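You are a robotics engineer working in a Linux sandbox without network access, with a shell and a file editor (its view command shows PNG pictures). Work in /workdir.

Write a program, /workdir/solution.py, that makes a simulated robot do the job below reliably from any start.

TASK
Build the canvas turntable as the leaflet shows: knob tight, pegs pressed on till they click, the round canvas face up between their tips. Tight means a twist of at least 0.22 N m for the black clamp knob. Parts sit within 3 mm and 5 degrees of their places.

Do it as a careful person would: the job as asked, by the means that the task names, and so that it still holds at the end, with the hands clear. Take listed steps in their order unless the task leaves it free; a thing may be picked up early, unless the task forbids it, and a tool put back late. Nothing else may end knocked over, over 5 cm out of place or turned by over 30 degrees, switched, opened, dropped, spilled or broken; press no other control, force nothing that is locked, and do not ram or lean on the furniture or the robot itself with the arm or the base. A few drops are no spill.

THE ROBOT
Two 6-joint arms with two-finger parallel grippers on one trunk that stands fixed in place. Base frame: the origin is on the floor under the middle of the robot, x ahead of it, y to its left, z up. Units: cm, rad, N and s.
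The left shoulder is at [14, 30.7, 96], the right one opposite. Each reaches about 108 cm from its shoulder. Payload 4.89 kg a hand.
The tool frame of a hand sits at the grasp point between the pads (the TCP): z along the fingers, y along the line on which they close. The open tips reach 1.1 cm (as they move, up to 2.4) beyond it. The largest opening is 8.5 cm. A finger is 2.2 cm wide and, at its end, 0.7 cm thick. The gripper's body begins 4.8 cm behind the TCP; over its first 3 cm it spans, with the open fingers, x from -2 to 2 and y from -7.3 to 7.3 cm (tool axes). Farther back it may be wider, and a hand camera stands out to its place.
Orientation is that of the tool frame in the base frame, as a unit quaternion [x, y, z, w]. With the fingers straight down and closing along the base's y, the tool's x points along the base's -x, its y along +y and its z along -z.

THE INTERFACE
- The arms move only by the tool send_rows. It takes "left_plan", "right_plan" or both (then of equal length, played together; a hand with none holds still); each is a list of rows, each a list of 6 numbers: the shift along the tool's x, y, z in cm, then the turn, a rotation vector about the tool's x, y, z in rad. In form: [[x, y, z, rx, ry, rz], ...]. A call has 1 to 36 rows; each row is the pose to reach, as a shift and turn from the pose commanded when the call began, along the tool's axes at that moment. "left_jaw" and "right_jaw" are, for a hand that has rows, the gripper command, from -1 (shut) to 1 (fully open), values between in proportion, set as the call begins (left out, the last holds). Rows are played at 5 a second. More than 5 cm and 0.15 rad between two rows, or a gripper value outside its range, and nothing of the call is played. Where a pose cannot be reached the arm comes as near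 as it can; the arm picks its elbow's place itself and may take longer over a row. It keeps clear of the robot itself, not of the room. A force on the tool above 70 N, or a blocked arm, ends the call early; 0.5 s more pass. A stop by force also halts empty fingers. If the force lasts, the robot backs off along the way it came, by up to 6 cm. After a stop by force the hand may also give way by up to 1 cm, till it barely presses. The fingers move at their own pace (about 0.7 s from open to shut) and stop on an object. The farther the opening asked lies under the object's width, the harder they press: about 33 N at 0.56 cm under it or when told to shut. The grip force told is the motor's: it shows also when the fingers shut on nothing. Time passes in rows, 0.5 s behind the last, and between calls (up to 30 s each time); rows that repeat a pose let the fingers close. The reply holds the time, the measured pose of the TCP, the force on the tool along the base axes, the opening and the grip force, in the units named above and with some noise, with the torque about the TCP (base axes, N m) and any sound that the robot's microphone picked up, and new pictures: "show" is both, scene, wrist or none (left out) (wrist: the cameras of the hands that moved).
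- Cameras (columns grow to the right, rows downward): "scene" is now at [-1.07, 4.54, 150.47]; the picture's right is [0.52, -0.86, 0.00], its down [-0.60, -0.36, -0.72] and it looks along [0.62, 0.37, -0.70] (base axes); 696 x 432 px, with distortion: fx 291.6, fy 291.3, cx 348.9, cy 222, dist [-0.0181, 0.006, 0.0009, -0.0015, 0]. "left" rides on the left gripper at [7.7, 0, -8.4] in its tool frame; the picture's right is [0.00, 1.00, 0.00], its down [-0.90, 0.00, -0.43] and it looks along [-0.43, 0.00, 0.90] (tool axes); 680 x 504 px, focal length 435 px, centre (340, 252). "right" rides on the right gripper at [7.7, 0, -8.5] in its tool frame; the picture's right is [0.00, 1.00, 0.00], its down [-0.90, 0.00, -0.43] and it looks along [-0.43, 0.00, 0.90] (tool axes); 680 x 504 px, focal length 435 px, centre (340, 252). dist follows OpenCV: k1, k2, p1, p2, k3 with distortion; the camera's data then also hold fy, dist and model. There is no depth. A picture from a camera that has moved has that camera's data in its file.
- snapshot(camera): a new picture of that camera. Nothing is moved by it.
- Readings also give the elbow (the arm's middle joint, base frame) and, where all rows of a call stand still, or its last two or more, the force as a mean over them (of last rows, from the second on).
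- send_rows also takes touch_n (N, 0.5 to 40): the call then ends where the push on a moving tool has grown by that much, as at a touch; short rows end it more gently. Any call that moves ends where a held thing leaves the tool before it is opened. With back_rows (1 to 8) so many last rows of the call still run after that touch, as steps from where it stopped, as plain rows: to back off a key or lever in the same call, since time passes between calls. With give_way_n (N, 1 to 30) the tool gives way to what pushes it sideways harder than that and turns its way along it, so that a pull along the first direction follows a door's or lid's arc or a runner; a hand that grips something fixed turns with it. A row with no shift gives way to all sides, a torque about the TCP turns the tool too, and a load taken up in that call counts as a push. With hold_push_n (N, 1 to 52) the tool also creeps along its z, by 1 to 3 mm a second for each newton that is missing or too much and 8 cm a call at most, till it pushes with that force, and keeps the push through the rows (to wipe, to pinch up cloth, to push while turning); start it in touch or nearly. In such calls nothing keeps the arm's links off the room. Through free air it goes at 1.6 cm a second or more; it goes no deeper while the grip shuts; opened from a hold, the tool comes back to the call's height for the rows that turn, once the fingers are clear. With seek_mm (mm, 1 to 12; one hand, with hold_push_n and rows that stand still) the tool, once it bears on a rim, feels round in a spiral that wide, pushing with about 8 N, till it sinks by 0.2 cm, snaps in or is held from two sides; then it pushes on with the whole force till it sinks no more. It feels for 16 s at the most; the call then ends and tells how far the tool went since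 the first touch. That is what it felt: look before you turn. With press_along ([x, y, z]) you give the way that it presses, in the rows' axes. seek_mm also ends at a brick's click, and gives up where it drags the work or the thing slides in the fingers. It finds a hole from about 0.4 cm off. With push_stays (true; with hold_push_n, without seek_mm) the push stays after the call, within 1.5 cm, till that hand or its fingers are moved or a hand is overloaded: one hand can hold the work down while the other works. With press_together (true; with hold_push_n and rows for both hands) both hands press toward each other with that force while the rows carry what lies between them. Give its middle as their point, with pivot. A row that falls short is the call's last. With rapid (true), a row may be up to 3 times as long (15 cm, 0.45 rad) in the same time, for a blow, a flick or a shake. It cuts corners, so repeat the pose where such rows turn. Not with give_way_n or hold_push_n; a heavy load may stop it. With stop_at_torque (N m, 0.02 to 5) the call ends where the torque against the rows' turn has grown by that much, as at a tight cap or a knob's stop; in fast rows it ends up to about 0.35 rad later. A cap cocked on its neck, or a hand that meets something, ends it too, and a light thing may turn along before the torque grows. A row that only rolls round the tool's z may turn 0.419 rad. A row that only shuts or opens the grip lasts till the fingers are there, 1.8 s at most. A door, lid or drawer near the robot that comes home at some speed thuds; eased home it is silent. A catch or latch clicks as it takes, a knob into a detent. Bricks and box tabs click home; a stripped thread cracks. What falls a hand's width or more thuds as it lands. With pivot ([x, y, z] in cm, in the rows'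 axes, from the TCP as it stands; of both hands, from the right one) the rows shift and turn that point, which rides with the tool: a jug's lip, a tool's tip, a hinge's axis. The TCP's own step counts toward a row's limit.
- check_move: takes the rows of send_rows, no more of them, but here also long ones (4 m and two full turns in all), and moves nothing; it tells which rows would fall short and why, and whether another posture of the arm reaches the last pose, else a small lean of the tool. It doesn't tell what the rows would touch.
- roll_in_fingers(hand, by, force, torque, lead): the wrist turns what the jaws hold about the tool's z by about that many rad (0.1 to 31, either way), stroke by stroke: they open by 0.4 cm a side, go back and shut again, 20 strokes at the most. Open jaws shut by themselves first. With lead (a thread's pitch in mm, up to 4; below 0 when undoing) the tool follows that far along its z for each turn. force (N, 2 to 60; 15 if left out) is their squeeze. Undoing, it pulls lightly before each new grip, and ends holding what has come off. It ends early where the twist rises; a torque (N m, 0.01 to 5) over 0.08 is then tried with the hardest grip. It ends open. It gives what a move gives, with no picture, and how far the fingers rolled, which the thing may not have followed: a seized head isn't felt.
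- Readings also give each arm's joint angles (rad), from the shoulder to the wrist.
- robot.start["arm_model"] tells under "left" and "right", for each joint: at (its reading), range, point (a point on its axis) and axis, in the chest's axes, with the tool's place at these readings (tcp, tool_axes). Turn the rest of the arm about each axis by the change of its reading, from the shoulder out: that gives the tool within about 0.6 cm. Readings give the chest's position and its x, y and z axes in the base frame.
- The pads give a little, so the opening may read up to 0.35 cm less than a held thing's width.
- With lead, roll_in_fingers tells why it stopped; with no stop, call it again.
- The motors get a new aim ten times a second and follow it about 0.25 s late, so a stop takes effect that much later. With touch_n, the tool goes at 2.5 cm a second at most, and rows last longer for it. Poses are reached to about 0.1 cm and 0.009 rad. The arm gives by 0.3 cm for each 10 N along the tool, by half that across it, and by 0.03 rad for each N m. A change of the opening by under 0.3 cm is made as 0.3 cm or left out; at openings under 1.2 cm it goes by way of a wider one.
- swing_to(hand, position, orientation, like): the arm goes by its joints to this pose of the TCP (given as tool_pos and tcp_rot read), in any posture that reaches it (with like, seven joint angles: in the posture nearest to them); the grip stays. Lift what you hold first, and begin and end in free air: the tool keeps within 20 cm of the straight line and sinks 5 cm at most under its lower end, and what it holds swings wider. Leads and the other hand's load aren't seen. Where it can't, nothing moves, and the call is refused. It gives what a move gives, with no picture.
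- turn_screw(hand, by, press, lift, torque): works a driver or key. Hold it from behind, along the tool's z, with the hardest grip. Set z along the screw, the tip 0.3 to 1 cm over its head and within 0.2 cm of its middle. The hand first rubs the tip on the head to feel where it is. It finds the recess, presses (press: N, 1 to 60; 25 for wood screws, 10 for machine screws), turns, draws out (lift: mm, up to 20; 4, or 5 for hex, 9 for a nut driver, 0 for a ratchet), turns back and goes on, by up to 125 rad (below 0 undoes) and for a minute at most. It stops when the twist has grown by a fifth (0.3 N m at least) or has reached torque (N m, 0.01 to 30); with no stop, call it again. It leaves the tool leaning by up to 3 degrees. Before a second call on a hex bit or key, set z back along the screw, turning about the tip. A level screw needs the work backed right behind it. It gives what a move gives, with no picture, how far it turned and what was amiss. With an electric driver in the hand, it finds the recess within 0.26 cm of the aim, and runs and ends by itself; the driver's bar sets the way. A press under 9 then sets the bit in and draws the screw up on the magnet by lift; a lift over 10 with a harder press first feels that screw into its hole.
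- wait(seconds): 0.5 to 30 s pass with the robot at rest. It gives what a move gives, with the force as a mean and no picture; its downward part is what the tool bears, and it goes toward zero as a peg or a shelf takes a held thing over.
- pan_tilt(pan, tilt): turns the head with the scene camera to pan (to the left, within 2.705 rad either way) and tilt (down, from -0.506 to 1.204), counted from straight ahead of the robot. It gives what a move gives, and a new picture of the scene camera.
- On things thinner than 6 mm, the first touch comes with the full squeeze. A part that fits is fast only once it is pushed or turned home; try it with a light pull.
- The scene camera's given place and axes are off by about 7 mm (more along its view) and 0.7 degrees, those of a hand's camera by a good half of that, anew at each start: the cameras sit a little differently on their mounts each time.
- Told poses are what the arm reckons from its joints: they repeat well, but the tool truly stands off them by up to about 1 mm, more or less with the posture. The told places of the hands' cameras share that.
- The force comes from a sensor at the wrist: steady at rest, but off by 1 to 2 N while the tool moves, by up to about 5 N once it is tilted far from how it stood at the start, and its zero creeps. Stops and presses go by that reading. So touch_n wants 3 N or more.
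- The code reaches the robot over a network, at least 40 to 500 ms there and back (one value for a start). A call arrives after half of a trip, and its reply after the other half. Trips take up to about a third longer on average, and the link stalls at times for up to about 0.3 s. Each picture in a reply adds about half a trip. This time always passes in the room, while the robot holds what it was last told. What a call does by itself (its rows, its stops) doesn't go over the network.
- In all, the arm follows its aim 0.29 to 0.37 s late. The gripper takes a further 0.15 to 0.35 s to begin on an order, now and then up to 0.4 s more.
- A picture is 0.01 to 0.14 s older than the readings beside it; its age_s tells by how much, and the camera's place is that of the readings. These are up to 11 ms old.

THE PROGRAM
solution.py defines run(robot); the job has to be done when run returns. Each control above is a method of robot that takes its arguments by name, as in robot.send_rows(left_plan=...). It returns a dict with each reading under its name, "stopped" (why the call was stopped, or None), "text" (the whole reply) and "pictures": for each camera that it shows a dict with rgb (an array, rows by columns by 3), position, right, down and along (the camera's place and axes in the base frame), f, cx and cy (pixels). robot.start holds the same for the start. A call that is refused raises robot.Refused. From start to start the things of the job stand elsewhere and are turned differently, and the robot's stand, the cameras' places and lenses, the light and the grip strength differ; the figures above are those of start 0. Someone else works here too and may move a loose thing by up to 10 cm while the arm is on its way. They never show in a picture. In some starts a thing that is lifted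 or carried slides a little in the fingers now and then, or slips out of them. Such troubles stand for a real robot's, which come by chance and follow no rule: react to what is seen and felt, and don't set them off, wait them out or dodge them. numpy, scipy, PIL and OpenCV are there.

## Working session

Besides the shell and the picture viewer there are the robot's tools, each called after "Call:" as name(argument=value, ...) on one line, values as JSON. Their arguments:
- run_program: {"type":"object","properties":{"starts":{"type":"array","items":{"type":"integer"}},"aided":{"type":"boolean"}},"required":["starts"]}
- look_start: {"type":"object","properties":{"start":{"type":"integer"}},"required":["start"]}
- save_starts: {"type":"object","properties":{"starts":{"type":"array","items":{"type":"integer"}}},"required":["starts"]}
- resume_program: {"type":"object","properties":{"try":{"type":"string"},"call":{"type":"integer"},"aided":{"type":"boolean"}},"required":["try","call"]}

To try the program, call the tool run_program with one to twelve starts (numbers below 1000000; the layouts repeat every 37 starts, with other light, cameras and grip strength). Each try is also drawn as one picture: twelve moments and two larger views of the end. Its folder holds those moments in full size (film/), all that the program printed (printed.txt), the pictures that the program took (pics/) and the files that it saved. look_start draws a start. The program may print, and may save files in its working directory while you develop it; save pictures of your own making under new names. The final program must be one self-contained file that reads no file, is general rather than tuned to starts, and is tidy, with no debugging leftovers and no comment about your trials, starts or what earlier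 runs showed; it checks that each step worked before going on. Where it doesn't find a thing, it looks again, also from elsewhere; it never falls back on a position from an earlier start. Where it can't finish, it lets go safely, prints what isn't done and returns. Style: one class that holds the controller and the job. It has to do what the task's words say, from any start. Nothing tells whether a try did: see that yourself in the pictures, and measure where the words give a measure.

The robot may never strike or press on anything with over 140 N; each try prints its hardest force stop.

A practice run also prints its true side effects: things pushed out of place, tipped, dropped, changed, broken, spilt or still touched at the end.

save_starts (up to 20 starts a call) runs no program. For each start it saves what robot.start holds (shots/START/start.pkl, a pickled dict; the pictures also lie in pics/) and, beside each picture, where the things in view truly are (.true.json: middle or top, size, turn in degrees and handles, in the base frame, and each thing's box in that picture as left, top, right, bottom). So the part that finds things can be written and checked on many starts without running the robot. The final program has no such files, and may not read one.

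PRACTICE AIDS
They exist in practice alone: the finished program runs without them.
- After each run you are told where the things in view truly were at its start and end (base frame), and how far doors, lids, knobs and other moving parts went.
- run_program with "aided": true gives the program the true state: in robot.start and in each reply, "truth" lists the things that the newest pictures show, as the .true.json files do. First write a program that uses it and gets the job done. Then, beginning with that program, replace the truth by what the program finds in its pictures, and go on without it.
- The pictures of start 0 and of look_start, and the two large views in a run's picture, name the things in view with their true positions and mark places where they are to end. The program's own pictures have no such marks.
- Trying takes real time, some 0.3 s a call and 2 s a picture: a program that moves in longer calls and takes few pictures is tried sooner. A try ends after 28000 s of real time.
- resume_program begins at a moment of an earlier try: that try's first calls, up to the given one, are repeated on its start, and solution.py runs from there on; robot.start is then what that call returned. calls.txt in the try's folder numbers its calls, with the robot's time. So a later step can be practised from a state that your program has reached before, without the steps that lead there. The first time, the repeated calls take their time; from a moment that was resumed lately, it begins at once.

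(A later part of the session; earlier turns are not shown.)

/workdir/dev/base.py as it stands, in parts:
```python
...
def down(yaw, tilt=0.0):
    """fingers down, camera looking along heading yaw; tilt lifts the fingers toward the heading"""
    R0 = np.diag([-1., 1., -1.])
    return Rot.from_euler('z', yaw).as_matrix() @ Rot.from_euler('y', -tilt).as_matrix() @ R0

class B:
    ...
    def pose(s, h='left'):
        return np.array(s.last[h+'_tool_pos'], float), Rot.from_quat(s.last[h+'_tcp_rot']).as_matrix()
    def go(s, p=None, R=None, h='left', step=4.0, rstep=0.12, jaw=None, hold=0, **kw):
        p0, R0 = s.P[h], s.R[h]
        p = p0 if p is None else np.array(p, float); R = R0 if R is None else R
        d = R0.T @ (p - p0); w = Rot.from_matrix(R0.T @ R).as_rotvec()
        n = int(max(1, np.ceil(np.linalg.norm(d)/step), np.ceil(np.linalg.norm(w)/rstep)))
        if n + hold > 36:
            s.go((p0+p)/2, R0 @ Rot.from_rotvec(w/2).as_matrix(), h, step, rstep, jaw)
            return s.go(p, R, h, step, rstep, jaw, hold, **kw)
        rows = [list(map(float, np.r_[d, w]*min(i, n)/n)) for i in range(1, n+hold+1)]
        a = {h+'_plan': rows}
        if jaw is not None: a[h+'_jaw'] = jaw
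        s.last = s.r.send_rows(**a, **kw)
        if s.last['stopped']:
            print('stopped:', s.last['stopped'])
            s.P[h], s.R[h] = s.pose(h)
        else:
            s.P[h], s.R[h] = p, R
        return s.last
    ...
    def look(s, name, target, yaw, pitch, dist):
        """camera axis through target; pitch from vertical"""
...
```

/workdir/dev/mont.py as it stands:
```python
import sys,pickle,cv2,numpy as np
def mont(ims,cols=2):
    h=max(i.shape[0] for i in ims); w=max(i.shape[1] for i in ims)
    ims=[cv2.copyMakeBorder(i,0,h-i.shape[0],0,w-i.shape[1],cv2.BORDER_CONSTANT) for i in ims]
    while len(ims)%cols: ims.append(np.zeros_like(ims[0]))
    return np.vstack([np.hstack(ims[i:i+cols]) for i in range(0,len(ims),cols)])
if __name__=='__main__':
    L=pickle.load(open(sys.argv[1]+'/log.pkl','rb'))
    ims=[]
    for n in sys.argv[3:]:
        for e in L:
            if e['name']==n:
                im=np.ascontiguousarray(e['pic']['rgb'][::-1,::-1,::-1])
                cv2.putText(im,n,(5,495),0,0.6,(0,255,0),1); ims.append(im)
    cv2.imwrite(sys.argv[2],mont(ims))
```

View /workdir/v.png

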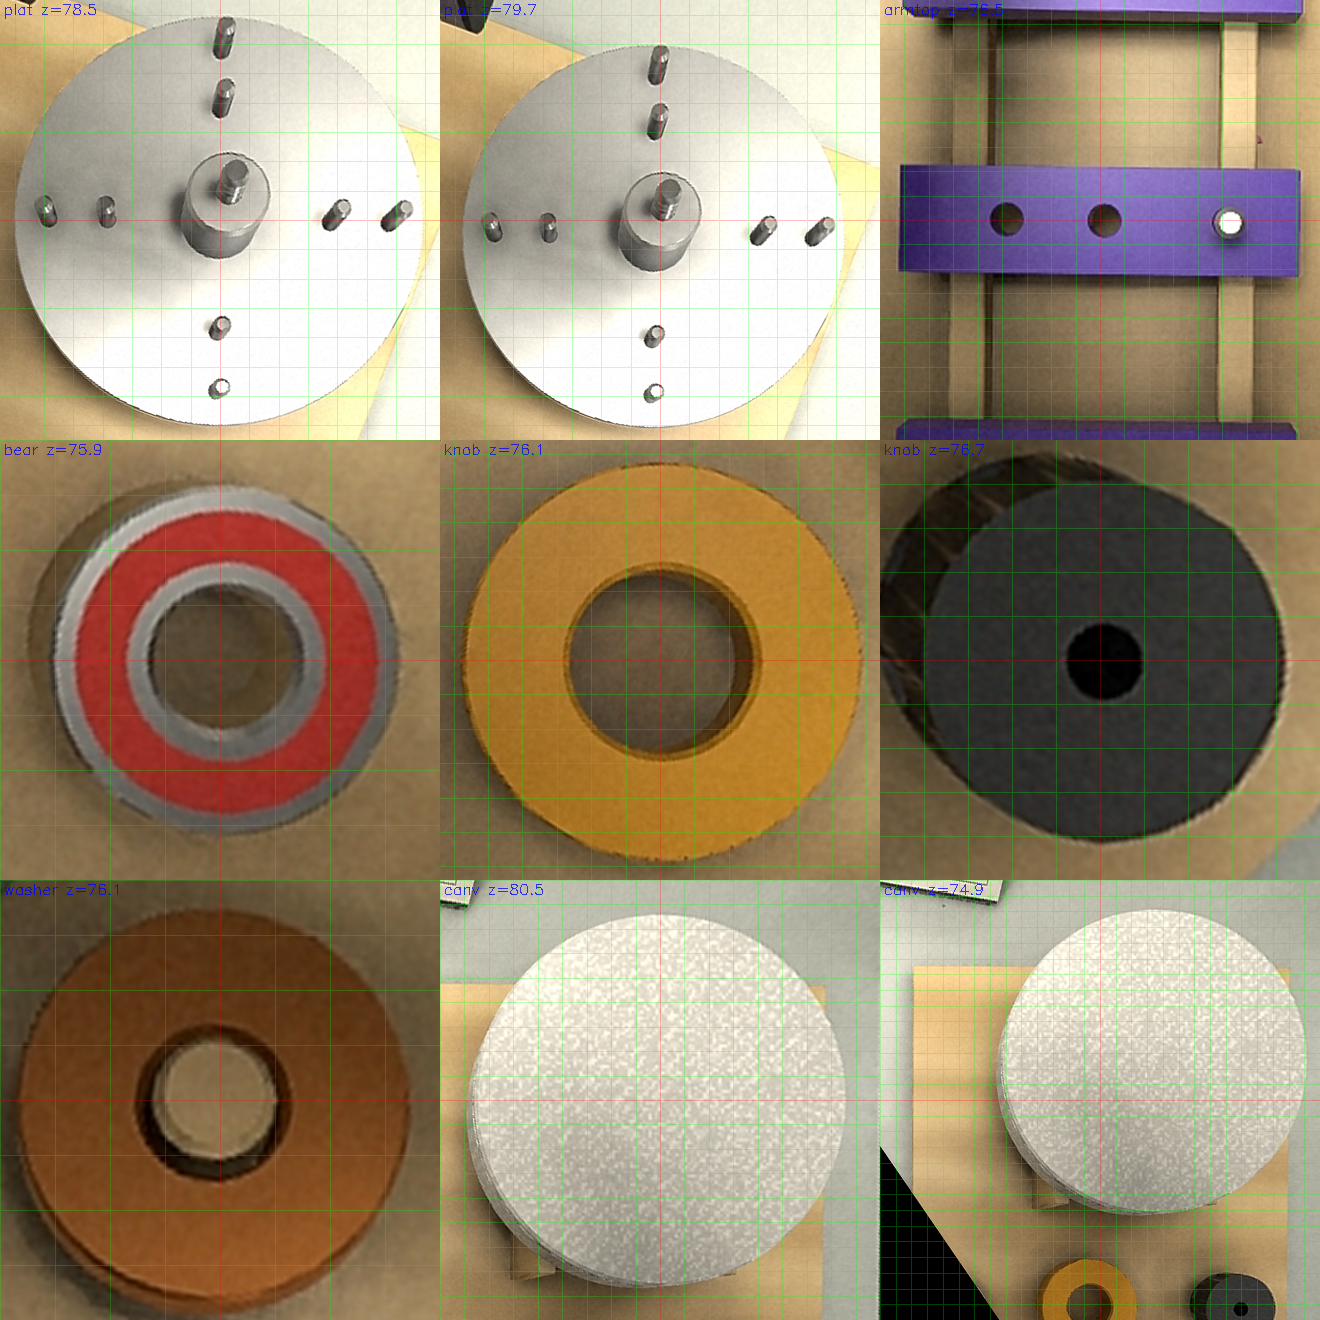

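```bash
cd /workdir; cat >> dev/base.py <<'E'

def tip(w): return 2.4 - 5.7*(1-np.sqrt(1-((w/2-.55)/5.7)**2))
def jawof(w): return float(np.clip(w/8.5*2-1,-1,1))
def brief(r, tag=''):
    extra=[l for l in r['text'].split('\n') if not l.startswith(('left_','right_','chest','head','clock','left joints'))]
    print(tag, 't',r['clock'], r['left_tool_pos'], r['left_tcp_rot'], 'F',r['left_ft_force'],'M',r['left_moment'],'w',r['left_opening'],r['left_grasp_force'],r['stopped'],extra)
class A(B):
    def __init__(s, robot):
        super().__init__(robot); s.T={}
        s.note(robot.start.get('truth'))
    def note(s,t):
        if not t: return
        if isinstance(t,dict): t=t.get('things',t)
        by={}
        for x in t: by.setdefault(x['name'].split()[-1],[]).append(x)
        s.T.update(by)
    def snap(s,name,cam='left'):
        p=super().snap(name,cam); s.note(s.log[-1]['truth']); return p
    def sync(s): s.P['left'],s.R['left']=s.pose()
    def fine(s,p,R,n=2):
        s.go(p,R,hold=1)
        for i in range(n):
            s.sync(); s.go(p,R,hold=1)
    def tell(s,*names):
        for n in names: print('   truth',n,[(x['centre'],x.get('yaw'),x.get('tilt')) for x in s.T[n]])
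    def pick(s,name,xy,tipz,yaw,w,extra=1.4,safe=92):
        R=down(yaw); z=tipz+tip(w)
        s.go([*s.P['left'][:2],max(safe,s.P['left'][2])]); s.go([*xy,safe],R,jaw=jawof(w+extra))
        s.fine([*xy,z+3],R,1); s.snap(name+'_pre')
        brief(s.go([*xy,z],R,step=.6,hold=1,touch_n=8),name+' down')
        brief(s.go(jaw=-1,hold=4),name+' shut')
        brief(s.go([*xy,z+4],R,step=1,hold=2),name+' up'); s.snap(name+'_held')
        s.go([*xy,safe],R)
E
cat > dev/e3.py <<'E'
def run(robot):
    b = A(robot); r = np.radians
    print(type(robot.start['truth']), [k for k in robot.start])
    R=down(r(30)); p=np.array([55,55,95.])
    brief(b.go(p,R,hold=1))
    for i in range(3): b.sync(); brief(b.go(p,R,hold=1),'corr')
    for i in range(3): brief(b.go(hold=1),'still')
    for d in (.03,.03,.03,-.03,-.03,-.03): brief(b.go(b.P['left']+[d,0,0],hold=1),f'{d}')
    print(robot.snapshot(camera='left').keys())
    F=b.T['foot'][0]['centre'][:2]
    for name,tipz,w,bot,seat,yaw in (('washer',75.65,3.6,75.7,77.0,54),('bearing',75.05,3.2,74.9,77.4,0),('platter',78.75,2.6,75.7,77.4,29)):
        b.pick(name,b.T[name][0]['centre'][:2],tipz,r(yaw),w)
        off=tipz+tip(w)-bot; R=down(r(20))
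        b.go([*F,95],R); b.snap(name+'_over')
        b.fine([*F,80.9+off],R); b.snap(name+'_at'); brief(b.last,'at'); b.tell(name,'foot')
        brief(b.go([*F,seat+off-.4],R,step=.3,touch_n=6),'insert'); b.snap(name+'_in'); b.tell(name,'foot')
        brief(b.go(hold=5,hold_push_n=15),'push'); b.sync(); b.snap(name+'_pushed'); b.tell(name,'foot')
        brief(b.go(jaw=jawof(w+1.5),hold=4),'open')
        b.go([*F,95],R); b.snap(name+'_done'); b.tell(name,'foot')
    b.look('side',[*F,79],r(0),r(72),21)
    b.go([*F,97],R)
E
cat dev/base.py dev/e3.py > solution.py
```

```text
(no output)
```

Call:
run_program(starts=[0], aided=true)

```text
start 0: the program ran to its end; ended at 141 s after 86 calls; force stops 0; side effects: none; picture: runs/006_start0/film.png
truly, at the start (base frame, cm): turntable foot middle [68.9, 50.5, 77.2], turned -70.0 degrees; bronze thrust washer middle [40.9, 81.1, 75.9], turned -36.0 degrees; ball bearing middle [72.8, 32.5, 75.4], turned -45.0 degrees; aluminium platter middle [51.4, 74.6, 78.7], turned -16.0 degrees; purple turntable arm middle [32.2, 68.3, 76.6], turned 54.0 degrees; purple turntable arm middle [36.6, 65.0, 76.6], turned -126.0 degrees; purple turntable arm middle [40.9, 61.8, 76.6], turned -126.0 degrees; purple turntable arm middle [45.3, 58.6, 76.6], turned 54.0 degrees; yellow clamp ring middle [78.4, 27.0, 75.5], turned -45.0 degrees; round blank canvas middle [88.4, 35.3, 79.7], turned -45.0 degrees; black clamp knob middle [84.5, 20.8, 75.8], turned -45.0 degrees; orange canvas peg middle [68.2, 26.6, 77.2], turned -45.0 degrees; orange canvas peg middle [72.0, 22.8, 77.2], turned -45.0 degrees; orange canvas peg middle [75.8, 18.9, 77.2], turned -45.0 degrees; orange canvas peg middle [79.6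, 15.1, 77.2], turned -45.0 degrees; arm board middle [43.8, 70.3, 75.4], turned -36.0 degrees
truly, at the end (base frame, cm): turntable foot middle [68.9, 50.5, 77.2], turned -70.0 degrees; bronze thrust washer middle [68.9, 50.4, 77.2], turned -71.0 degrees; ball bearing middle [79.0, 35.8, 75.4], turned -45.0 degrees; aluminium platter middle [68.9, 50.5, 81.3], turned -25.0 degrees; purple turntable arm middle [32.2, 68.3, 76.6], turned 54.0 degrees; yellow clamp ring middle [78.4, 27.0, 75.5], turned -45.0 degrees; round blank canvas middle [88.4, 35.3, 79.7], turned -45.0 degrees; black clamp knob middle [84.5, 20.8, 75.8], turned -45.0 degrees; orange canvas peg middle [68.2, 26.6, 77.2], turned -45.0 degrees; orange canvas peg middle [72.0, 22.7, 77.2], turned -45.0 degrees; orange canvas peg middle [75.8, 18.9, 77.2], turned -45.0 degrees; orange canvas peg middle [79.6, 15.1, 77.2], turned -45.0 degrees; turntable leaflet middle [88.4, 71.7, 87.3], turned -54.0 degrees; canvas board middle [83.1, 30.0, 76.4], turned -45.0 degrees; arm board middle [43.8, 70.3, 75.4], turned -36.0 degrees
 was asked; the commanded pose now lies on the row's line, as far along as the tool got"]
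   truth bearing [([79.0, 35.8, 75.4], -45.0, 0)]
   truth foot [([68.9, 50.5, 77.2], -70.0, 0)]
push t 87.9 [68.96, 50.45, 82.85] [-0.175, 0.985, 0.001, -0.001] F [-4.1, -0.7, 15.1] M [0.02, -0.02, 0.01] w 0.0 26.4 None []
   truth bearing [([79.0, 35.8, 75.4], -45.0, 0)]
   truth foot [([68.9, 50.5, 77.2], -70.0, 0)]
open t 91.8 [69.01, 50.46, 82.8] [-0.175, 0.985, 0.001, -0.001] F [-0.4, -0.6, -0.6] M [0.08, -0.08, 0.0] w 4.74 0.2 None []
   truth bearing [([79.0, 35.8, 75.4], -45.0, 0)]
   truth foot [([68.9, 50.5, 77.2], -70.0, 0)]
platter down t 106.1 [51.42, 74.58, 81.02] [-0.248, 0.969, 0.0, -0.001] F [-0.4, -0.4, -0.1] M [0.06, -0.07, 0.01] w 4.0 0.1 None []
platter shut t 108.5 [51.42, 74.59, 81.04] [-0.248, 0.969, 0.0, -0.001] F [-0.2, 0.2, 0.2] M [0.04, -0.01, 0.01] w 2.53 32.4 None []
platter up t 110.7 [51.42, 74.57, 85.05] [-0.248, 0.969, 0.0, -0.001] F [-0.2, -0.2, -4.3] M [0.03, -0.05, 0.0] w 2.53 32.9 None []
at t 122.9 [68.94, 50.54, 86.3] [-0.173, 0.985, -0.004, 0.0] F [0.4, -0.5, -3.7] M [0.06, 0.03, 0.0] w 2.53 32.8 None []
   truth platter [([68.9, 50.5, 84.0], -25.0, 0)]
   truth foot [([68.9, 50.5, 77.2], -70.0, 0)]
stopped: stopped in row 6 (left hand): the force on the tool changed by as much as was asked; the commanded pose now lies on the row's line, as far along as the tool got
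insert t 125.5 [68.93, 50.58, 85.54] [-0.173, 0.985, -0.004, 0.0] F [0.0, -0.6, -4.6] M [0.09, -0.01, 0.01] w 2.53 32.6 stopped in row 6 (left hand): the force on the tool changed by as much as was asked; the commanded pose now lies on the row's line, as far along as the tool got ["stopped in row 6 (left hand): the force on the tool changed by as much as was asked; the commanded pose now lies on the row's line, as far along as the tool got"]
   truth platter [([68.9, 50.5, 83.2], -25.0, 0)]
   truth foot [([68.9, 50.5, 77.2], -70.0, 0)]
push t 128.3 [68.93, 50.56, 83.6] [-0.173, 0.985, -0.003, 0.001] F [-4.9, -1.5, 17.6] M [0.04, 0.18, 0.02] w 2.53 32.4 None []
   truth platter [([68.9, 50.5, 81.3], -25.0, 0)]
   truth foot [([68.9, 50.5, 77.2], -70.0, 0)]
open t 132.5 [68.93, 50.56, 83.6] [-0.173, 0.985, -0.003, 0.001] F [0.3, -0.1, -0.2] M [0.03, 0.05, 0.02] w 4.06 0.1 None []
   truth platter [([68.9, 50.5, 81.3], -25.0, 0)]
   truth foot [([68.9, 50.5, 77.2], -70.0, 0)]
side [60.3 50.5 85.3] [60.29, 50.4, 84.44] [-0.59, 0.513, 0.0, 2.454, 3.686, 1.154, -0.435]
```

```bash
cd /workdir; cut -c1-230 runs/006_start0/printed.txt | head -48; python3 dev/mont.py runs/006_start0 v.png washer_held washer_at washer_pushed platter_held platter_pushed side
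```

```text
<class 'list'> ['stopped', 'text', 'clock', 'left_tool_pos', 'left_tcp_rot', 'left_ft_force', 'left_moment', 'left_opening', 'left_grasp_force', 'left_joint angles', 'left_elbow', 'right_tool_pos', 'right_tcp_rot', 'right_ft_force
 t 2.0 [54.96, 55.03, 94.95] [-0.257, 0.966, -0.002, -0.001] F [-0.2, -0.2, -0.3] M [0.03, -0.04, 0.01] w 8.51 0.1 None []
corr t 3.5 [55.07, 55.0, 94.99] [-0.26, 0.965, 0.003, 0.003] F [-0.5, 0.2, -0.1] M [-0.03, -0.08, 0.0] w 8.51 0.0 None []
corr t 4.9 [54.98, 54.94, 95.0] [-0.261, 0.965, 0.001, -0.001] F [0.1, -0.5, -0.7] M [0.07, 0.01, 0.0] w 8.51 0.1 None []
corr t 6.4 [55.02, 55.11, 95.02] [-0.256, 0.967, -0.003, 0.0] F [0.0, -0.4, -0.5] M [0.06, -0.01, 0.01] w 8.51 0.1 None []
still t 7.9 [55.02, 55.1, 95.02] [-0.256, 0.967, -0.003, 0.0] F [0.1, -0.3, -0.2] M [0.04, 0.0, 0.01] w 8.51 0.0 None []
still t 9.4 [55.02, 55.1, 95.02] [-0.256, 0.967, -0.003, 0.0] F [0.0, -0.4, -0.3] M [0.05, -0.01, 0.01] w 8.51 0.0 None []
still t 10.8 [55.02, 55.1, 95.02] [-0.256, 0.967, -0.003, 0.0] F [0.1, -0.4, -0.4] M [0.04, 0.0, 0.01] w 8.51 0.0 None []
0.03 t 12.2 [55.02, 55.1, 95.02] [-0.256, 0.967, -0.003, 0.0] F [0.1, -0.3, -0.5] M [0.04, -0.01, 0.01] w 8.51 0.2 None []
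0.03 t 13.7 [55.02, 55.1, 95.02] [-0.256, 0.967, -0.003, 0.0] F [0.3, -0.3, -0.4] M [0.04, 0.02, 0.01] w 8.51 0.0 None []
0.03 t 15.1 [55.14, 55.07, 94.99] [-0.256, 0.967, -0.003, 0.0] F [0.2, -0.2, -0.7] M [0.03, 0.01, 0.02] w 8.51 0.1 None []
-0.03 t 16.6 [55.06, 54.99, 95.01] [-0.256, 0.967, -0.003, 0.0] F [0.6, -0.2, -0.6] M [0.03, 0.08, 0.01] w 8.51 0.0 None []
-0.03 t 18.1 [55.0, 55.09, 95.01] [-0.256, 0.967, -0.003, 0.0] F [0.4, -0.2, -0.3] M [0.02, 0.05, 0.0] w 8.51 0.1 None []
-0.03 t 19.5 [55.0, 55.09, 95.01] [-0.256, 0.967, -0.003, 0.0] F [0.5, 0.0, -0.3] M [-0.01, 0.06, 0.01] w 8.51 0.1 None []
dict_keys(['stopped', 'text', 'taken', 'truth', 'pictures'])
washer down t 30.4 [40.99, 81.13, 77.97] [-0.456, 0.89, 0.002, 0.0] F [0.1, -0.5, 0.0] M [0.07, 0.01, 0.01] w 5.06 0.1 None []
washer shut t 33.1 [40.98, 81.13, 77.99] [-0.456, 0.89, 0.002, -0.001] F [0.2, -0.2, 0.1] M [0.03, 0.02, 0.01] w 3.58 32.4 None []
washer up t 35.4 [40.92, 81.07, 81.97] [-0.456, 0.89, 0.002, -0.001] F [-0.3, -0.2, -1.3] M [0.04, -0.05, -0.02] w 3.58 32.8 None []
at t 46.5 [68.92, 50.45, 83.15] [-0.171, 0.985, 0.0, 0.002] F [0.5, -0.3, -1.2] M [0.05, 0.07, 0.01] w 3.58 32.4 None []
   truth washer [([68.9, 50.4, 81.1], -71.0, 0)]
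   truth foot [([68.9, 50.5, 77.2], -70.0, 0)]
stopped: stopped in row 5 (left hand): the force on the tool changed by as much as was asked; the commanded pose now lies on the row's line, as far along as the tool got
insert t 49.1 [68.93, 50.5, 82.5] [-0.171, 0.985, 0.0, 0.002] F [0.5, 0.0, -1.4] M [0.0, 0.07, 0.0] w 3.58 32.7 stopped in row 5 (left hand): the force on the tool changed by as much as was asked; the commanded pose now lies on th
   truth washer [([68.9, 50.5, 80.4], -71.0, 0)]
   truth foot [([68.9, 50.5, 77.2], -70.0, 0)]
push t 52.1 [68.94, 50.5, 79.31] [-0.171, 0.985, 0.003, 0.002] F [-0.8, 0.0, 4.2] M [0.14, 0.07, 0.01] w 3.58 32.7 None []
   truth washer [([68.9, 50.5, 77.2], -71.0, 0)]
   truth foot [([68.9, 50.5, 77.2], -70.0, 0)]
open t 55.6 [68.94, 50.5, 79.32] [-0.171, 0.985, 0.002, 0.001] F [0.2, -0.5, -0.2] M [0.06, 0.02, 0.0] w 5.09 0.1 None []
   truth washer [([68.9, 50.4, 77.2], -71.0, 0)]
   truth foot [([68.9, 50.5, 77.2], -70.0, 0)]
bearing down t 67.8 [72.78, 32.46, 77.31] [0.003, 1.0, -0.001, 0.0] F [-0.4, -0.6, -0.2] M [0.1, -0.05, 0.02] w 4.54 0.0 None []
bearing shut t 70.4 [72.79, 32.46, 77.32] [0.003, 1.0, -0.001, 0.0] F [0.1, -0.4, -0.4] M [0.06, 0.01, 0.01] w 0.0 26.5 None []
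bearing up t 72.7 [72.74, 32.47, 81.34] [0.003, 1.0, -0.001, 0.0] F [0.6, -0.4, -1.1] M [0.07, 0.06, -0.01] w 0.0 26.3 None []
at t 82.7 [68.96, 50.47, 83.35] [-0.175, 0.985, 0.0, 0.001] F [0.1, -0.3, -0.1] M [0.05, 0.0, 0.01] w 0.0 26.8 None []
   truth bearing [([79.0, 35.8, 75.4], -45.0, 0)]
   truth foot [([68.9, 50.5, 77.2], -70.0, 0)]
stopped: stopped in row 4 (left hand): the force on the tool changed by as much as was asked; the commanded pose now lies on the row's line, as far along as the tool got
insert t 85.0 [68.96, 50.44, 82.85] [-0.175, 0.985, 0.0, 0.001] F [-0.2, -0.3, 0.3] M [0.03, -0.04, 0.01] w 0.0 26.7 stopped in row 4 (left hand): the force on the tool changed by as much as was asked; the commanded pose now lies 
   truth bearing [([79.0, 35.8, 75.4], -45.0, 0)]
   truth foot [([68.9, 50.5, 77.2], -70.0, 0)]
push t 87.9 [68.96, 50.45, 82.85] [-0.175, 0.985, 0.001, -0.001] F [-4.1, -0.7, 15.1] M [0.02, -0.02, 0.01] w 0.0 26.4 None []
   truth bearing [([79.0, 35.8, 75.4], -45.0, 0)]
   truth foot [([68.9, 50.5, 77.2], -70.0, 0)]
open t 91.8 [69.01, 50.46, 82.8] [-0.175, 0.985, 0.001, -0.001] F [-0.4, -0.6, -0.6] M [0.08, -0.08, 0.0] w 4.74 0.2 None []
   truth bearing [([79.0, 35.8, 75.4], -45.0, 0)]
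   truth foot [([68.9, 50.5, 77.2], -70.0, 0)]
platter down t 106.1 [51.42, 74.58, 81.02] [-0.248, 0.969, 0.0, -0.001] F [-0.4, -0.4, -0.1] M [0.06, -0.07, 0.01] w 4.0 0.1 None []
```

View /workdir/v.png

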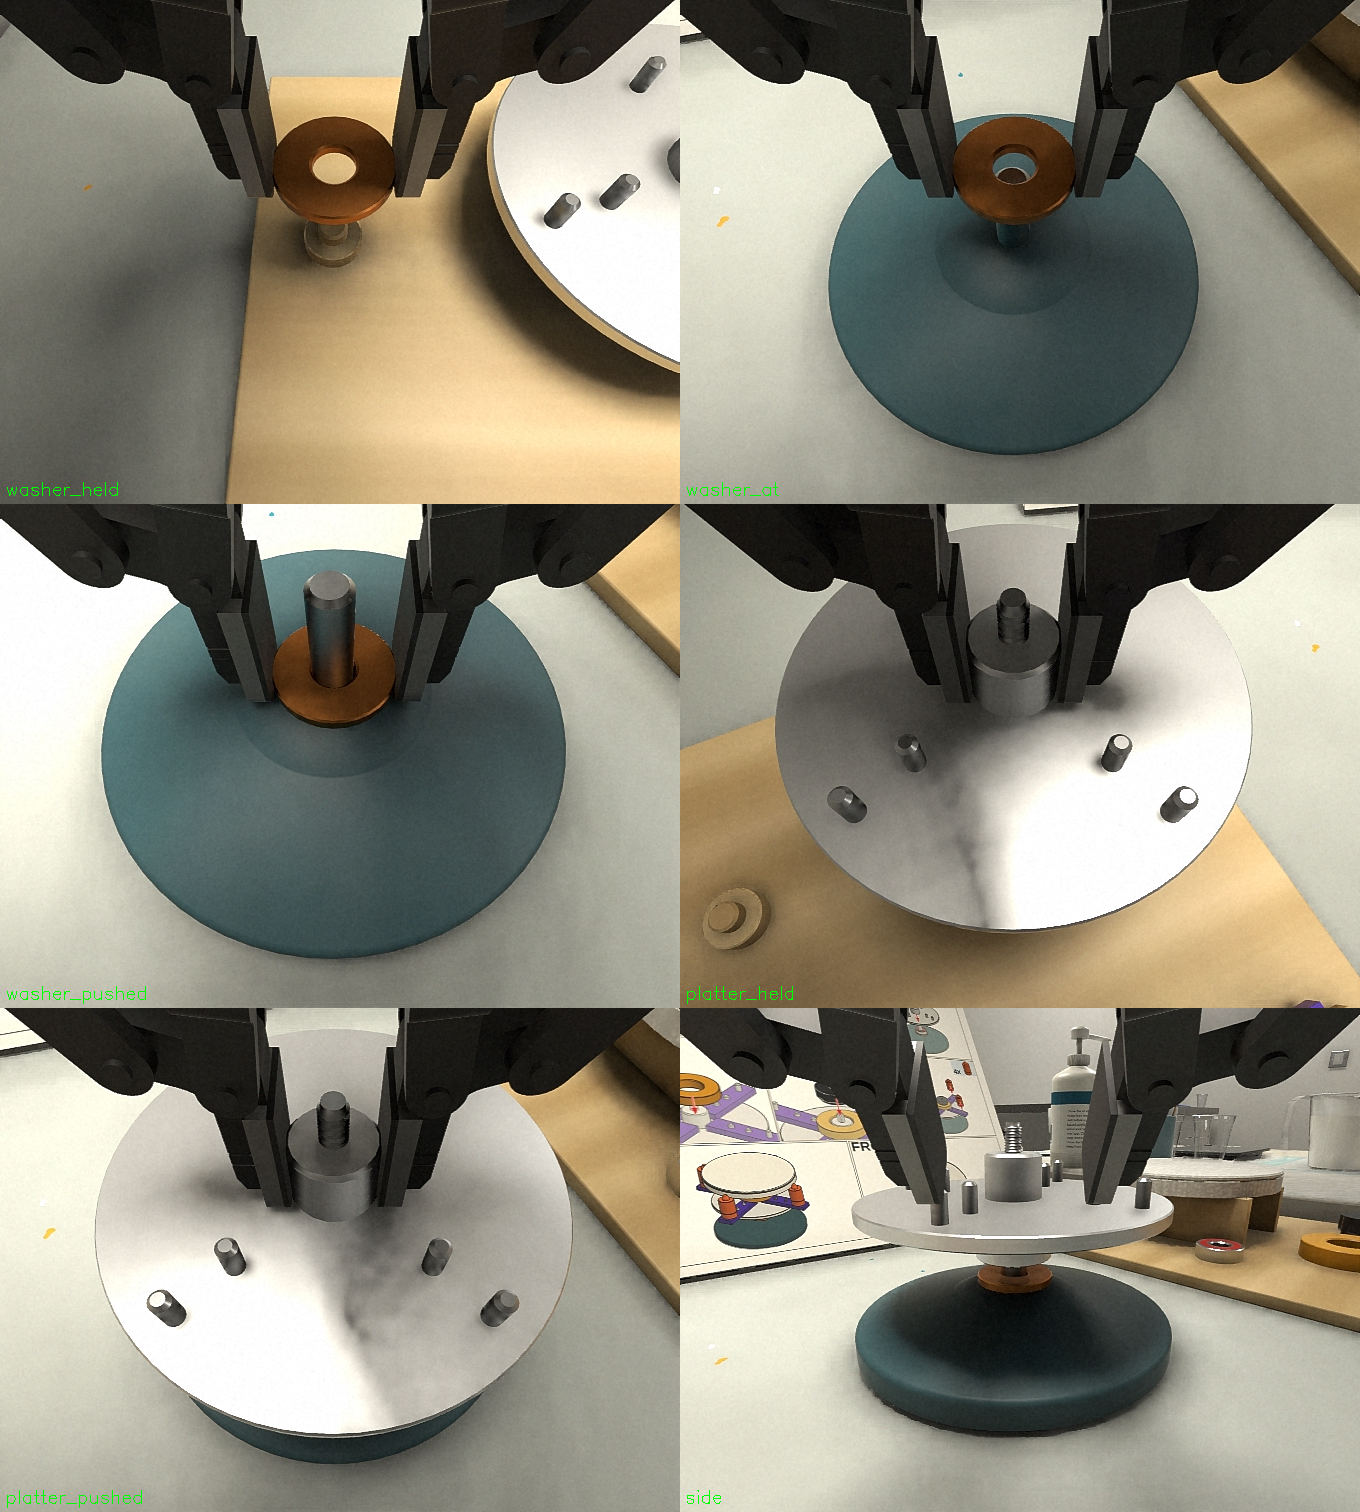

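```bash
cd /workdir; python3 -c "
import pickle
L=pickle.load(open('runs/006_start0/log.pkl','rb'))
for e in L:
    r=e['read']; b=[t['centre'] for t in e['truth'] if 'bearing' in t['name']]
    print(e['name'],r['clock'],r['left_tool_pos'],r['left_ft_force'],e['pic']['position'],b)
print(L[-1]['read']['text'])
"; tail -5 runs/006_start0/calls.txt
```

```text
washer_pre 27.4 [40.93, 81.14, 80.96] [-0.1, 0.0, -0.4] [36.4  74.75 89.28] [[72.8, 32.5, 75.4]]
washer_held 35.4 [40.92, 81.07, 81.97] [-0.3, -0.2, -1.3] [36.43 74.7  90.27] [[72.8, 32.5, 75.4]]
washer_over 41.0 [69.03, 50.49, 94.88] [-0.4, 0.2, -1.2] [ 61.78  47.75 103.22] [[72.8, 32.5, 75.4]]
washer_at 46.5 [68.92, 50.45, 83.15] [0.5, -0.3, -1.2] [61.59 47.71 91.45] [[72.8, 32.5, 75.4]]
washer_in 49.1 [68.93, 50.5, 82.5] [0.5, 0.0, -1.4] [61.64 47.75 90.77] [[72.8, 32.5, 75.4]]
washer_pushed 52.1 [68.94, 50.5, 79.31] [-0.8, 0.0, 4.2] [61.63 47.7  87.59] [[72.8, 32.5, 75.4]]
washer_done 57.4 [68.93, 50.48, 94.86] [0.0, 0.0, -1.0] [ 61.66  47.68 103.17] [[72.8, 32.5, 75.4]]
bearing_pre 64.8 [72.77, 32.43, 80.28] [-0.1, -0.1, -0.4] [65.05 32.34 88.62] [[79.0, 35.8, 75.4]]
bearing_held 72.7 [72.74, 32.47, 81.34] [0.6, -0.4, -1.1] [65.04 32.35 89.69] [[79.0, 35.8, 75.4]]
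bearing_over 77.3 [68.88, 50.5, 95.03] [0.4, -0.3, -0.8] [ 61.61  47.74 103.32] [[79.0, 35.8, 75.4]]
bearing_at 82.7 [68.96, 50.47, 83.35] [0.1, -0.3, -0.1] [61.66 47.67 91.68] [[79.0, 35.8, 75.4]]
bearing_in 85.0 [68.96, 50.44, 82.85] [-0.2, -0.3, 0.3] [61.66 47.66 91.18] [[79.0, 35.8, 75.4]]
bearing_pushed 87.9 [68.96, 50.45, 82.85] [-4.1, -0.7, 15.1] [61.69 47.66 91.21] [[79.0, 35.8, 75.4]]
bearing_done 93.6 [68.88, 50.5, 94.36] [0.1, -0.3, -1.0] [ 61.63  47.72 102.7 ] [[79.0, 35.8, 75.4]]
platter_pre 103.1 [51.4, 74.56, 83.99] [0.3, -0.4, -0.8] [44.64 70.74 92.36] [[79.0, 35.8, 75.4]]
platter_held 110.7 [51.42, 74.57, 85.05] [-0.2, -0.2, -4.3] [44.63 70.77 93.39] [[79.0, 35.8, 75.4]]
platter_over 116.5 [68.78, 50.49, 94.98] [-0.1, 0.1, -3.9] [ 61.55  47.74 103.36] [[79.0, 35.8, 75.4]]
platter_at 122.9 [68.94, 50.54, 86.3] [0.4, -0.5, -3.7] [61.68 47.86 94.64] [[79.0, 35.8, 75.4]]
platter_in 125.5 [68.93, 50.58, 85.54] [0.0, -0.6, -4.6] [61.66 47.89 93.89] [[79.0, 35.8, 75.4]]
platter_pushed 128.3 [68.93, 50.56, 83.6] [-4.9, -1.5, 17.6] [61.63 47.83 91.91] [[79.0, 35.8, 75.4]]
platter_done 134.3 [68.89, 50.39, 94.05] [0.6, -0.2, -1.1] [ 61.61  47.62 102.38] [[79.0, 35.8, 75.4]]
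side 137.8 [60.29, 50.4, 84.44] [1.1, -1.6, -1.2] [48.8  50.32 84.5 ] [[79.0, 35.8, 75.4]]
clock: 137.8
left_tool_pos: [60.29, 50.4, 84.44]
left_tcp_rot: [0.001, 0.918, 0.0, 0.396]
left_ft_force: [1.1, -1.6, -1.2]
left_moment: [0.14, -0.03, 0.16]
left_opening: 4.06
left_grasp_force: 0.1
left_joint angles: [-0.59, 0.513, 0.0, 2.454, 3.686, 1.154, -0.435]
left_elbow: [23.71, 53.0, 133.01]
right_tool_pos: [47.12, 5.48, 106.78]
right_tcp_rot: [0.0, 1.0, 0.0, 0.0]
right_ft_force: [0.9, 0.0, 0.9]
right_moment: [0.02, 0.15, 0.0]
right_opening: 8.51
right_grasp_force: 0.0
right_joint angles: [0.642, 0.3, 0.0, 1.414, 1.714, 1.573, 0.644]
right_elbow: [15.7, -33.9, 136.6]
left joints allow a turn about the tool's z of: [2.618, -3.491]
chest position: [0.01, 0.0, 95.98]
chest axes: [[1.0, 0.0, 0.0], [0.0, 1.0, 0.0001], [0.0, -0.0001, 1.0]]
head pan, tilt: [0.543, 0.768]
82 134.3 s send_rows
83 134.8 s snapshot
84 137.8 s send_rows
85 138.3 s snapshot
86 141.1 s send_rows
```

```bash
cd /workdir; python3 - <<'E'
s=open('dev/base.py').read()
i=s.index('    def pick(')
s=s[:i]+'''    def pick(s,name,get,tipz,yaw,w,extra=1.4,safe=94):
        R=down(yaw); z=tipz+tip(w)
        s.go([*s.P['left'][:2],max(safe,s.P['left'][2])]); s.sync(); xy=get(); s.go([*xy,safe],R,jaw=jawof(w+extra))
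        s.snap(name+'_pre'); xy=get()
        s.fine([*xy,z+4],R,1)
        s.go([*xy,z],R,step=.6,hold=1,touch_n=8)
        brief(s.go(jaw=-1,hold=4),name+' shut')
        s.go([*xy,z+4],R,step=1,hold=2); s.snap(name+'_held')
        s.go([*xy,safe],R)
    def put(s,name,xy,R,z0,z1,w,push=12,rel=True,**kw):
        s.go([*xy,95],R); s.snap(name+'_over')
        s.fine([*xy,z0],R,1); brief(s.last,name+' at')
        brief(s.go([*xy,z1-.4],R,step=.3,touch_n=6),'insert')
        brief(s.go(hold=5,hold_push_n=push,**kw),f'push (seat {z1:.2f})'); s.sync(); s.snap(name+'_pushed')
        if rel:
            s.go(jaw=jawof(w+1.5),hold=4)
            s.go([*xy,95],R,hold=1); s.sync(); s.snap(name+'_done'); s.tell(name.rstrip('0123'),'platter','foot')
def wrap(a): return (a+np.pi)%(2*np.pi)-np.pi
def unit(a): return np.array([np.cos(a),np.sin(a)])
'''
s=s.replace("print('stopped:', s.last['stopped'])","pass").replace("r['stopped'],extra)","[e[:300] for e in extra])")
open('dev/base.py','w').write(s)
E
cat > dev/e4.py <<'E'
def run(robot):
    b = A(robot); r = np.radians
    F=np.array(b.T['foot'][0]['centre'][:2])
    arms=[dict(a) for a in b.T['arm']]
    for name,tipz,w,bot,seat,yaw in (('washer',75.65,3.6,75.7,77.0,54),('bearing',75.05,3.2,74.9,77.4,0),('platter',78.75,2.6,75.7,78.4,29)):
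        b.pick(name,lambda:b.T[name][0]['centre'][:2],tipz,r(yaw),w)
        off=tipz+tip(w)-bot
        b.put(name,F,down(r(20)),80.9+off,seat+off,w)
    top=b.T['platter'][0]['foot_top_z'][1]-3.3; print('disc top',top)
    y0=r(b.T['platter'][0]['yaw'])
    for k,a in enumerate(arms):
        ya=r(a['yaw']); xy=np.array(a['centre'][:2])-.95*unit(ya)
        hd=ya if abs(wrap(ya-r(50)))<1.6 else ya+np.pi
        y1=r(b.T['platter'][0]['yaw']); y1=y0+k*np.pi/2+wrap((y1-y0)*4)/4
        h2=y1+hd-ya
        if abs(wrap(h2-r(20)))>2.8: hd+=np.pi; h2+=np.pi
        b.pick(f'arm{k}',lambda:xy,75.78,hd,2.2)
        b.go([*F,95],down(r(20)))
        off=.08+tip(2.2)
        b.put(f'arm{k}',F+4.8*unit(y1),down(h2),top+1.6+off,top+off,2.2)
        b.go([*F,95],down(r(20)))
    b.pick('ring',lambda:b.T['ring'][0]['centre'][:2],75.1,r(45),5.8,1.2)
    off=.2+tip(5.8)
    b.put('ring',F,down(r(20)),top+3.8+off,top+.8+off,5.8)
    b.pick('knob',lambda:b.T['knob'][0]['centre'][:2],75.3,r(45),4.1,1.4)
    off=.4+tip(4.1)
    b.put('knob',F,down(r(20)),top+3.8+off,top+3.3+off,4.1,push=5,rel=False); b.tell('knob','platter')
    for i in range(3):
        b.last=robot.roll_in_fingers(hand='left',by=6.28,force=20,torque=.3,lead=1.25); brief(b.last,'roll'); b.snap(f'roll{i}'); b.tell('knob','platter','foot')
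E
cat dev/base.py dev/e4.py > solution.py
```

```text
(no output)
```

Call:
run_program(starts=[0], aided=true)

```text
start 0: the program ran to its end; ended at 447 s after 191 calls; force stops 0; side effects: none; picture: runs/007_start0/film.png
truly, at the start (base frame, cm): turntable foot middle [68.9, 50.5, 77.2], turned -70.0 degrees; bronze thrust washer middle [40.9, 81.1, 75.9], turned -36.0 degrees; ball bearing middle [72.8, 32.5, 75.4], turned -45.0 degrees; aluminium platter middle [51.4, 74.6, 78.7], turned -16.0 degrees; purple turntable arm middle [32.2, 68.3, 76.6], turned 54.0 degrees; purple turntable arm middle [36.6, 65.0, 76.6], turned -126.0 degrees; purple turntable arm middle [40.9, 61.8, 76.6], turned -126.0 degrees; purple turntable arm middle [45.3, 58.6, 76.6], turned 54.0 degrees; yellow clamp ring middle [78.4, 27.0, 75.5], turned -45.0 degrees; round blank canvas middle [88.4, 35.3, 79.7], turned -45.0 degrees; black clamp knob middle [84.5, 20.8, 75.8], turned -45.0 degrees; orange canvas peg middle [68.2, 26.6, 77.2], turned -45.0 degrees; orange canvas peg middle [72.0, 22.8, 77.2], turned -45.0 degrees; orange canvas peg middle [75.8, 18.9, 77.2], turned -45.0 degrees; orange canvas peg middle [79.6, 15.1, 77.2], turned -45.0 degrees; arm board middle [43.8, 70.3, 75.4], turned -36.0 degrees
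truly, at the end (base frame, cm): turntable foot middle [68.9, 50.5, 77.2], turned -70.0 degrees; aluminium platter middle [68.8, 50.5, 81.4], turned -167.0 degrees; purple turntable arm middle [63.3, 49.2, 82.1], turned -168.0 degrees; purple turntable arm middle [70.1, 44.9, 82.1], turned -76.0 degrees; purple turntable arm middle [74.4, 51.7, 82.1], turned 13.0 degrees; purple turntable arm middle [67.6, 56.0, 82.1], turned 103.0 degrees; yellow clamp ring middle [68.8, 50.5, 82.6], turned 144.0 degrees; round blank canvas middle [88.4, 35.3, 79.7], turned -45.0 degrees; black clamp knob middle [68.8, 50.5, 84.7], turned -69.0 degrees; orange canvas peg middle [68.2, 26.6, 77.2], turned -45.0 degrees; orange canvas peg middle [72.0, 22.8, 77.2], turned -45.0 degrees; orange canvas peg middle [75.8, 18.9, 77.2], turned -45.0 degrees; orange canvas peg middle [79.6, 15.1, 77.2], turned -45.0 degrees; canvas board middle [83.1, 30.0, 76.4], turned -45.0 degrees; turntable leaflet middle [88.4, 71.7, 87.3], turned -54.0 degrees; arm board middle [43.8, 70.3, 75.4], turned -36.0 degrees
5.0, 0), ([63.8, 53.0, 82.1], 154.0, 0), ([66.4, 45.4, 82.1], -116.0, 0)]
   truth platter [([68.9, 50.5, 81.4], -26.0, 0)]
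   truth foot [([68.9, 50.5, 77.2], -70.0, 0)]
ring shut t 296.5 [78.44, 27.03, 77.05] [-0.384, 0.923, -0.002, 0.004] F [0.1, 0.0, 3.3] M [0.05, 0.1, 0.01] w 5.79 32.9 []
ring at t 307.6 [68.93, 50.46, 87.09] [-0.174, 0.985, -0.001, 0.002] F [-0.2, -0.1, -0.9] M [0.02, -0.04, 0.0] w 5.76 32.3 []
insert t 311.2 [68.93, 50.49, 84.1] [-0.174, 0.985, -0.001, 0.002] F [0.0, -0.1, 0.5] M [0.02, -0.01, 0.0] w 5.76 31.5 ["stopped in row 12 (left hand): the force on the tool changed by as much as was asked; the commanded pose now lies on the row's line, as far along as the tool got"]
push (seat 84.09) t 313.5 [68.96, 50.49, 84.09] [-0.173, 0.985, -0.001, 0.0] F [-3.4, -0.7, 13.1] M [-0.02, 0.06, -0.01] w 5.76 31.7 []
   truth ring [([68.9, 50.4, 82.6], -75.0, 0)]
   truth platter [([68.9, 50.5, 81.4], -26.0, 0)]
   truth foot [([68.9, 50.5, 77.2], -70.0, 0)]
knob shut t 333.2 [84.56, 20.8, 77.48] [-0.382, 0.924, -0.001, 0.003] F [0.1, -0.9, 0.3] M [0.15, 0.0, 0.02] w 4.19 33.1 []
knob at t 345.6 [68.89, 50.43, 87.68] [-0.173, 0.985, -0.001, -0.001] F [0.2, -0.4, -1.1] M [0.05, 0.01, 0.01] w 4.19 32.5 []
insert t 347.4 [68.92, 50.47, 86.73] [-0.173, 0.985, 0.0, -0.001] F [-0.6, 0.0, -0.2] M [0.07, 0.01, 0.01] w 4.19 32.8 []
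push (seat 87.10) t 349.7 [68.87, 50.5, 86.56] [-0.173, 0.985, 0.0, -0.001] F [-2.1, -1.0, 4.1] M [0.16, -0.01, 0.01] w 4.19 32.6 []
   truth knob [([68.9, 50.5, 84.9], -70.0, 0)]
   truth platter [([68.9, 50.5, 81.4], -26.0, 0)]
roll t 380.8 [68.88, 50.54, 86.51] [-0.179, 0.984, -0.002, -0.003] F [-0.2, -0.4, -0.2] M [0.07, -0.05, 0.01] w 6.21 0.1 ['fingers rolled: 6.283', 'strokes: 4']
   truth knob [([68.9, 50.5, 84.8], -69.0, 0)]
   truth platter [([68.9, 50.5, 81.4], 174.0, 0)]
   truth foot [([68.9, 50.5, 77.2], -70.0, 0)]
roll t 413.1 [68.92, 50.59, 86.52] [-0.182, 0.983, -0.002, -0.006] F [0.3, -0.4, -0.4] M [0.05, 0.03, 0.0] w 6.21 0.0 ['fingers rolled: 6.283', 'strokes: 4']
   truth knob [([68.8, 50.5, 84.7], -69.0, 0)]
   truth platter [([68.8, 50.5, 81.4], -47.0, 0)]
   truth foot [([68.9, 50.5, 77.2], -70.0, 0)]
roll t 445.7 [68.92, 50.6, 86.52] [-0.182, 0.983, -0.004, -0.01] F [-0.3, -0.5, -0.9] M [0.06, -0.04, -0.01] w 6.21 0.0 ['fingers rolled: 6.283', 'strokes: 4']
   truth knob [([68.8, 50.5, 84.7], -69.0, 0)]
   truth platter [([68.8, 50.5, 81.4], -167.0, 0)]
   truth foot [([68.9, 50.5, 77.2], -70.0, 0)]
```

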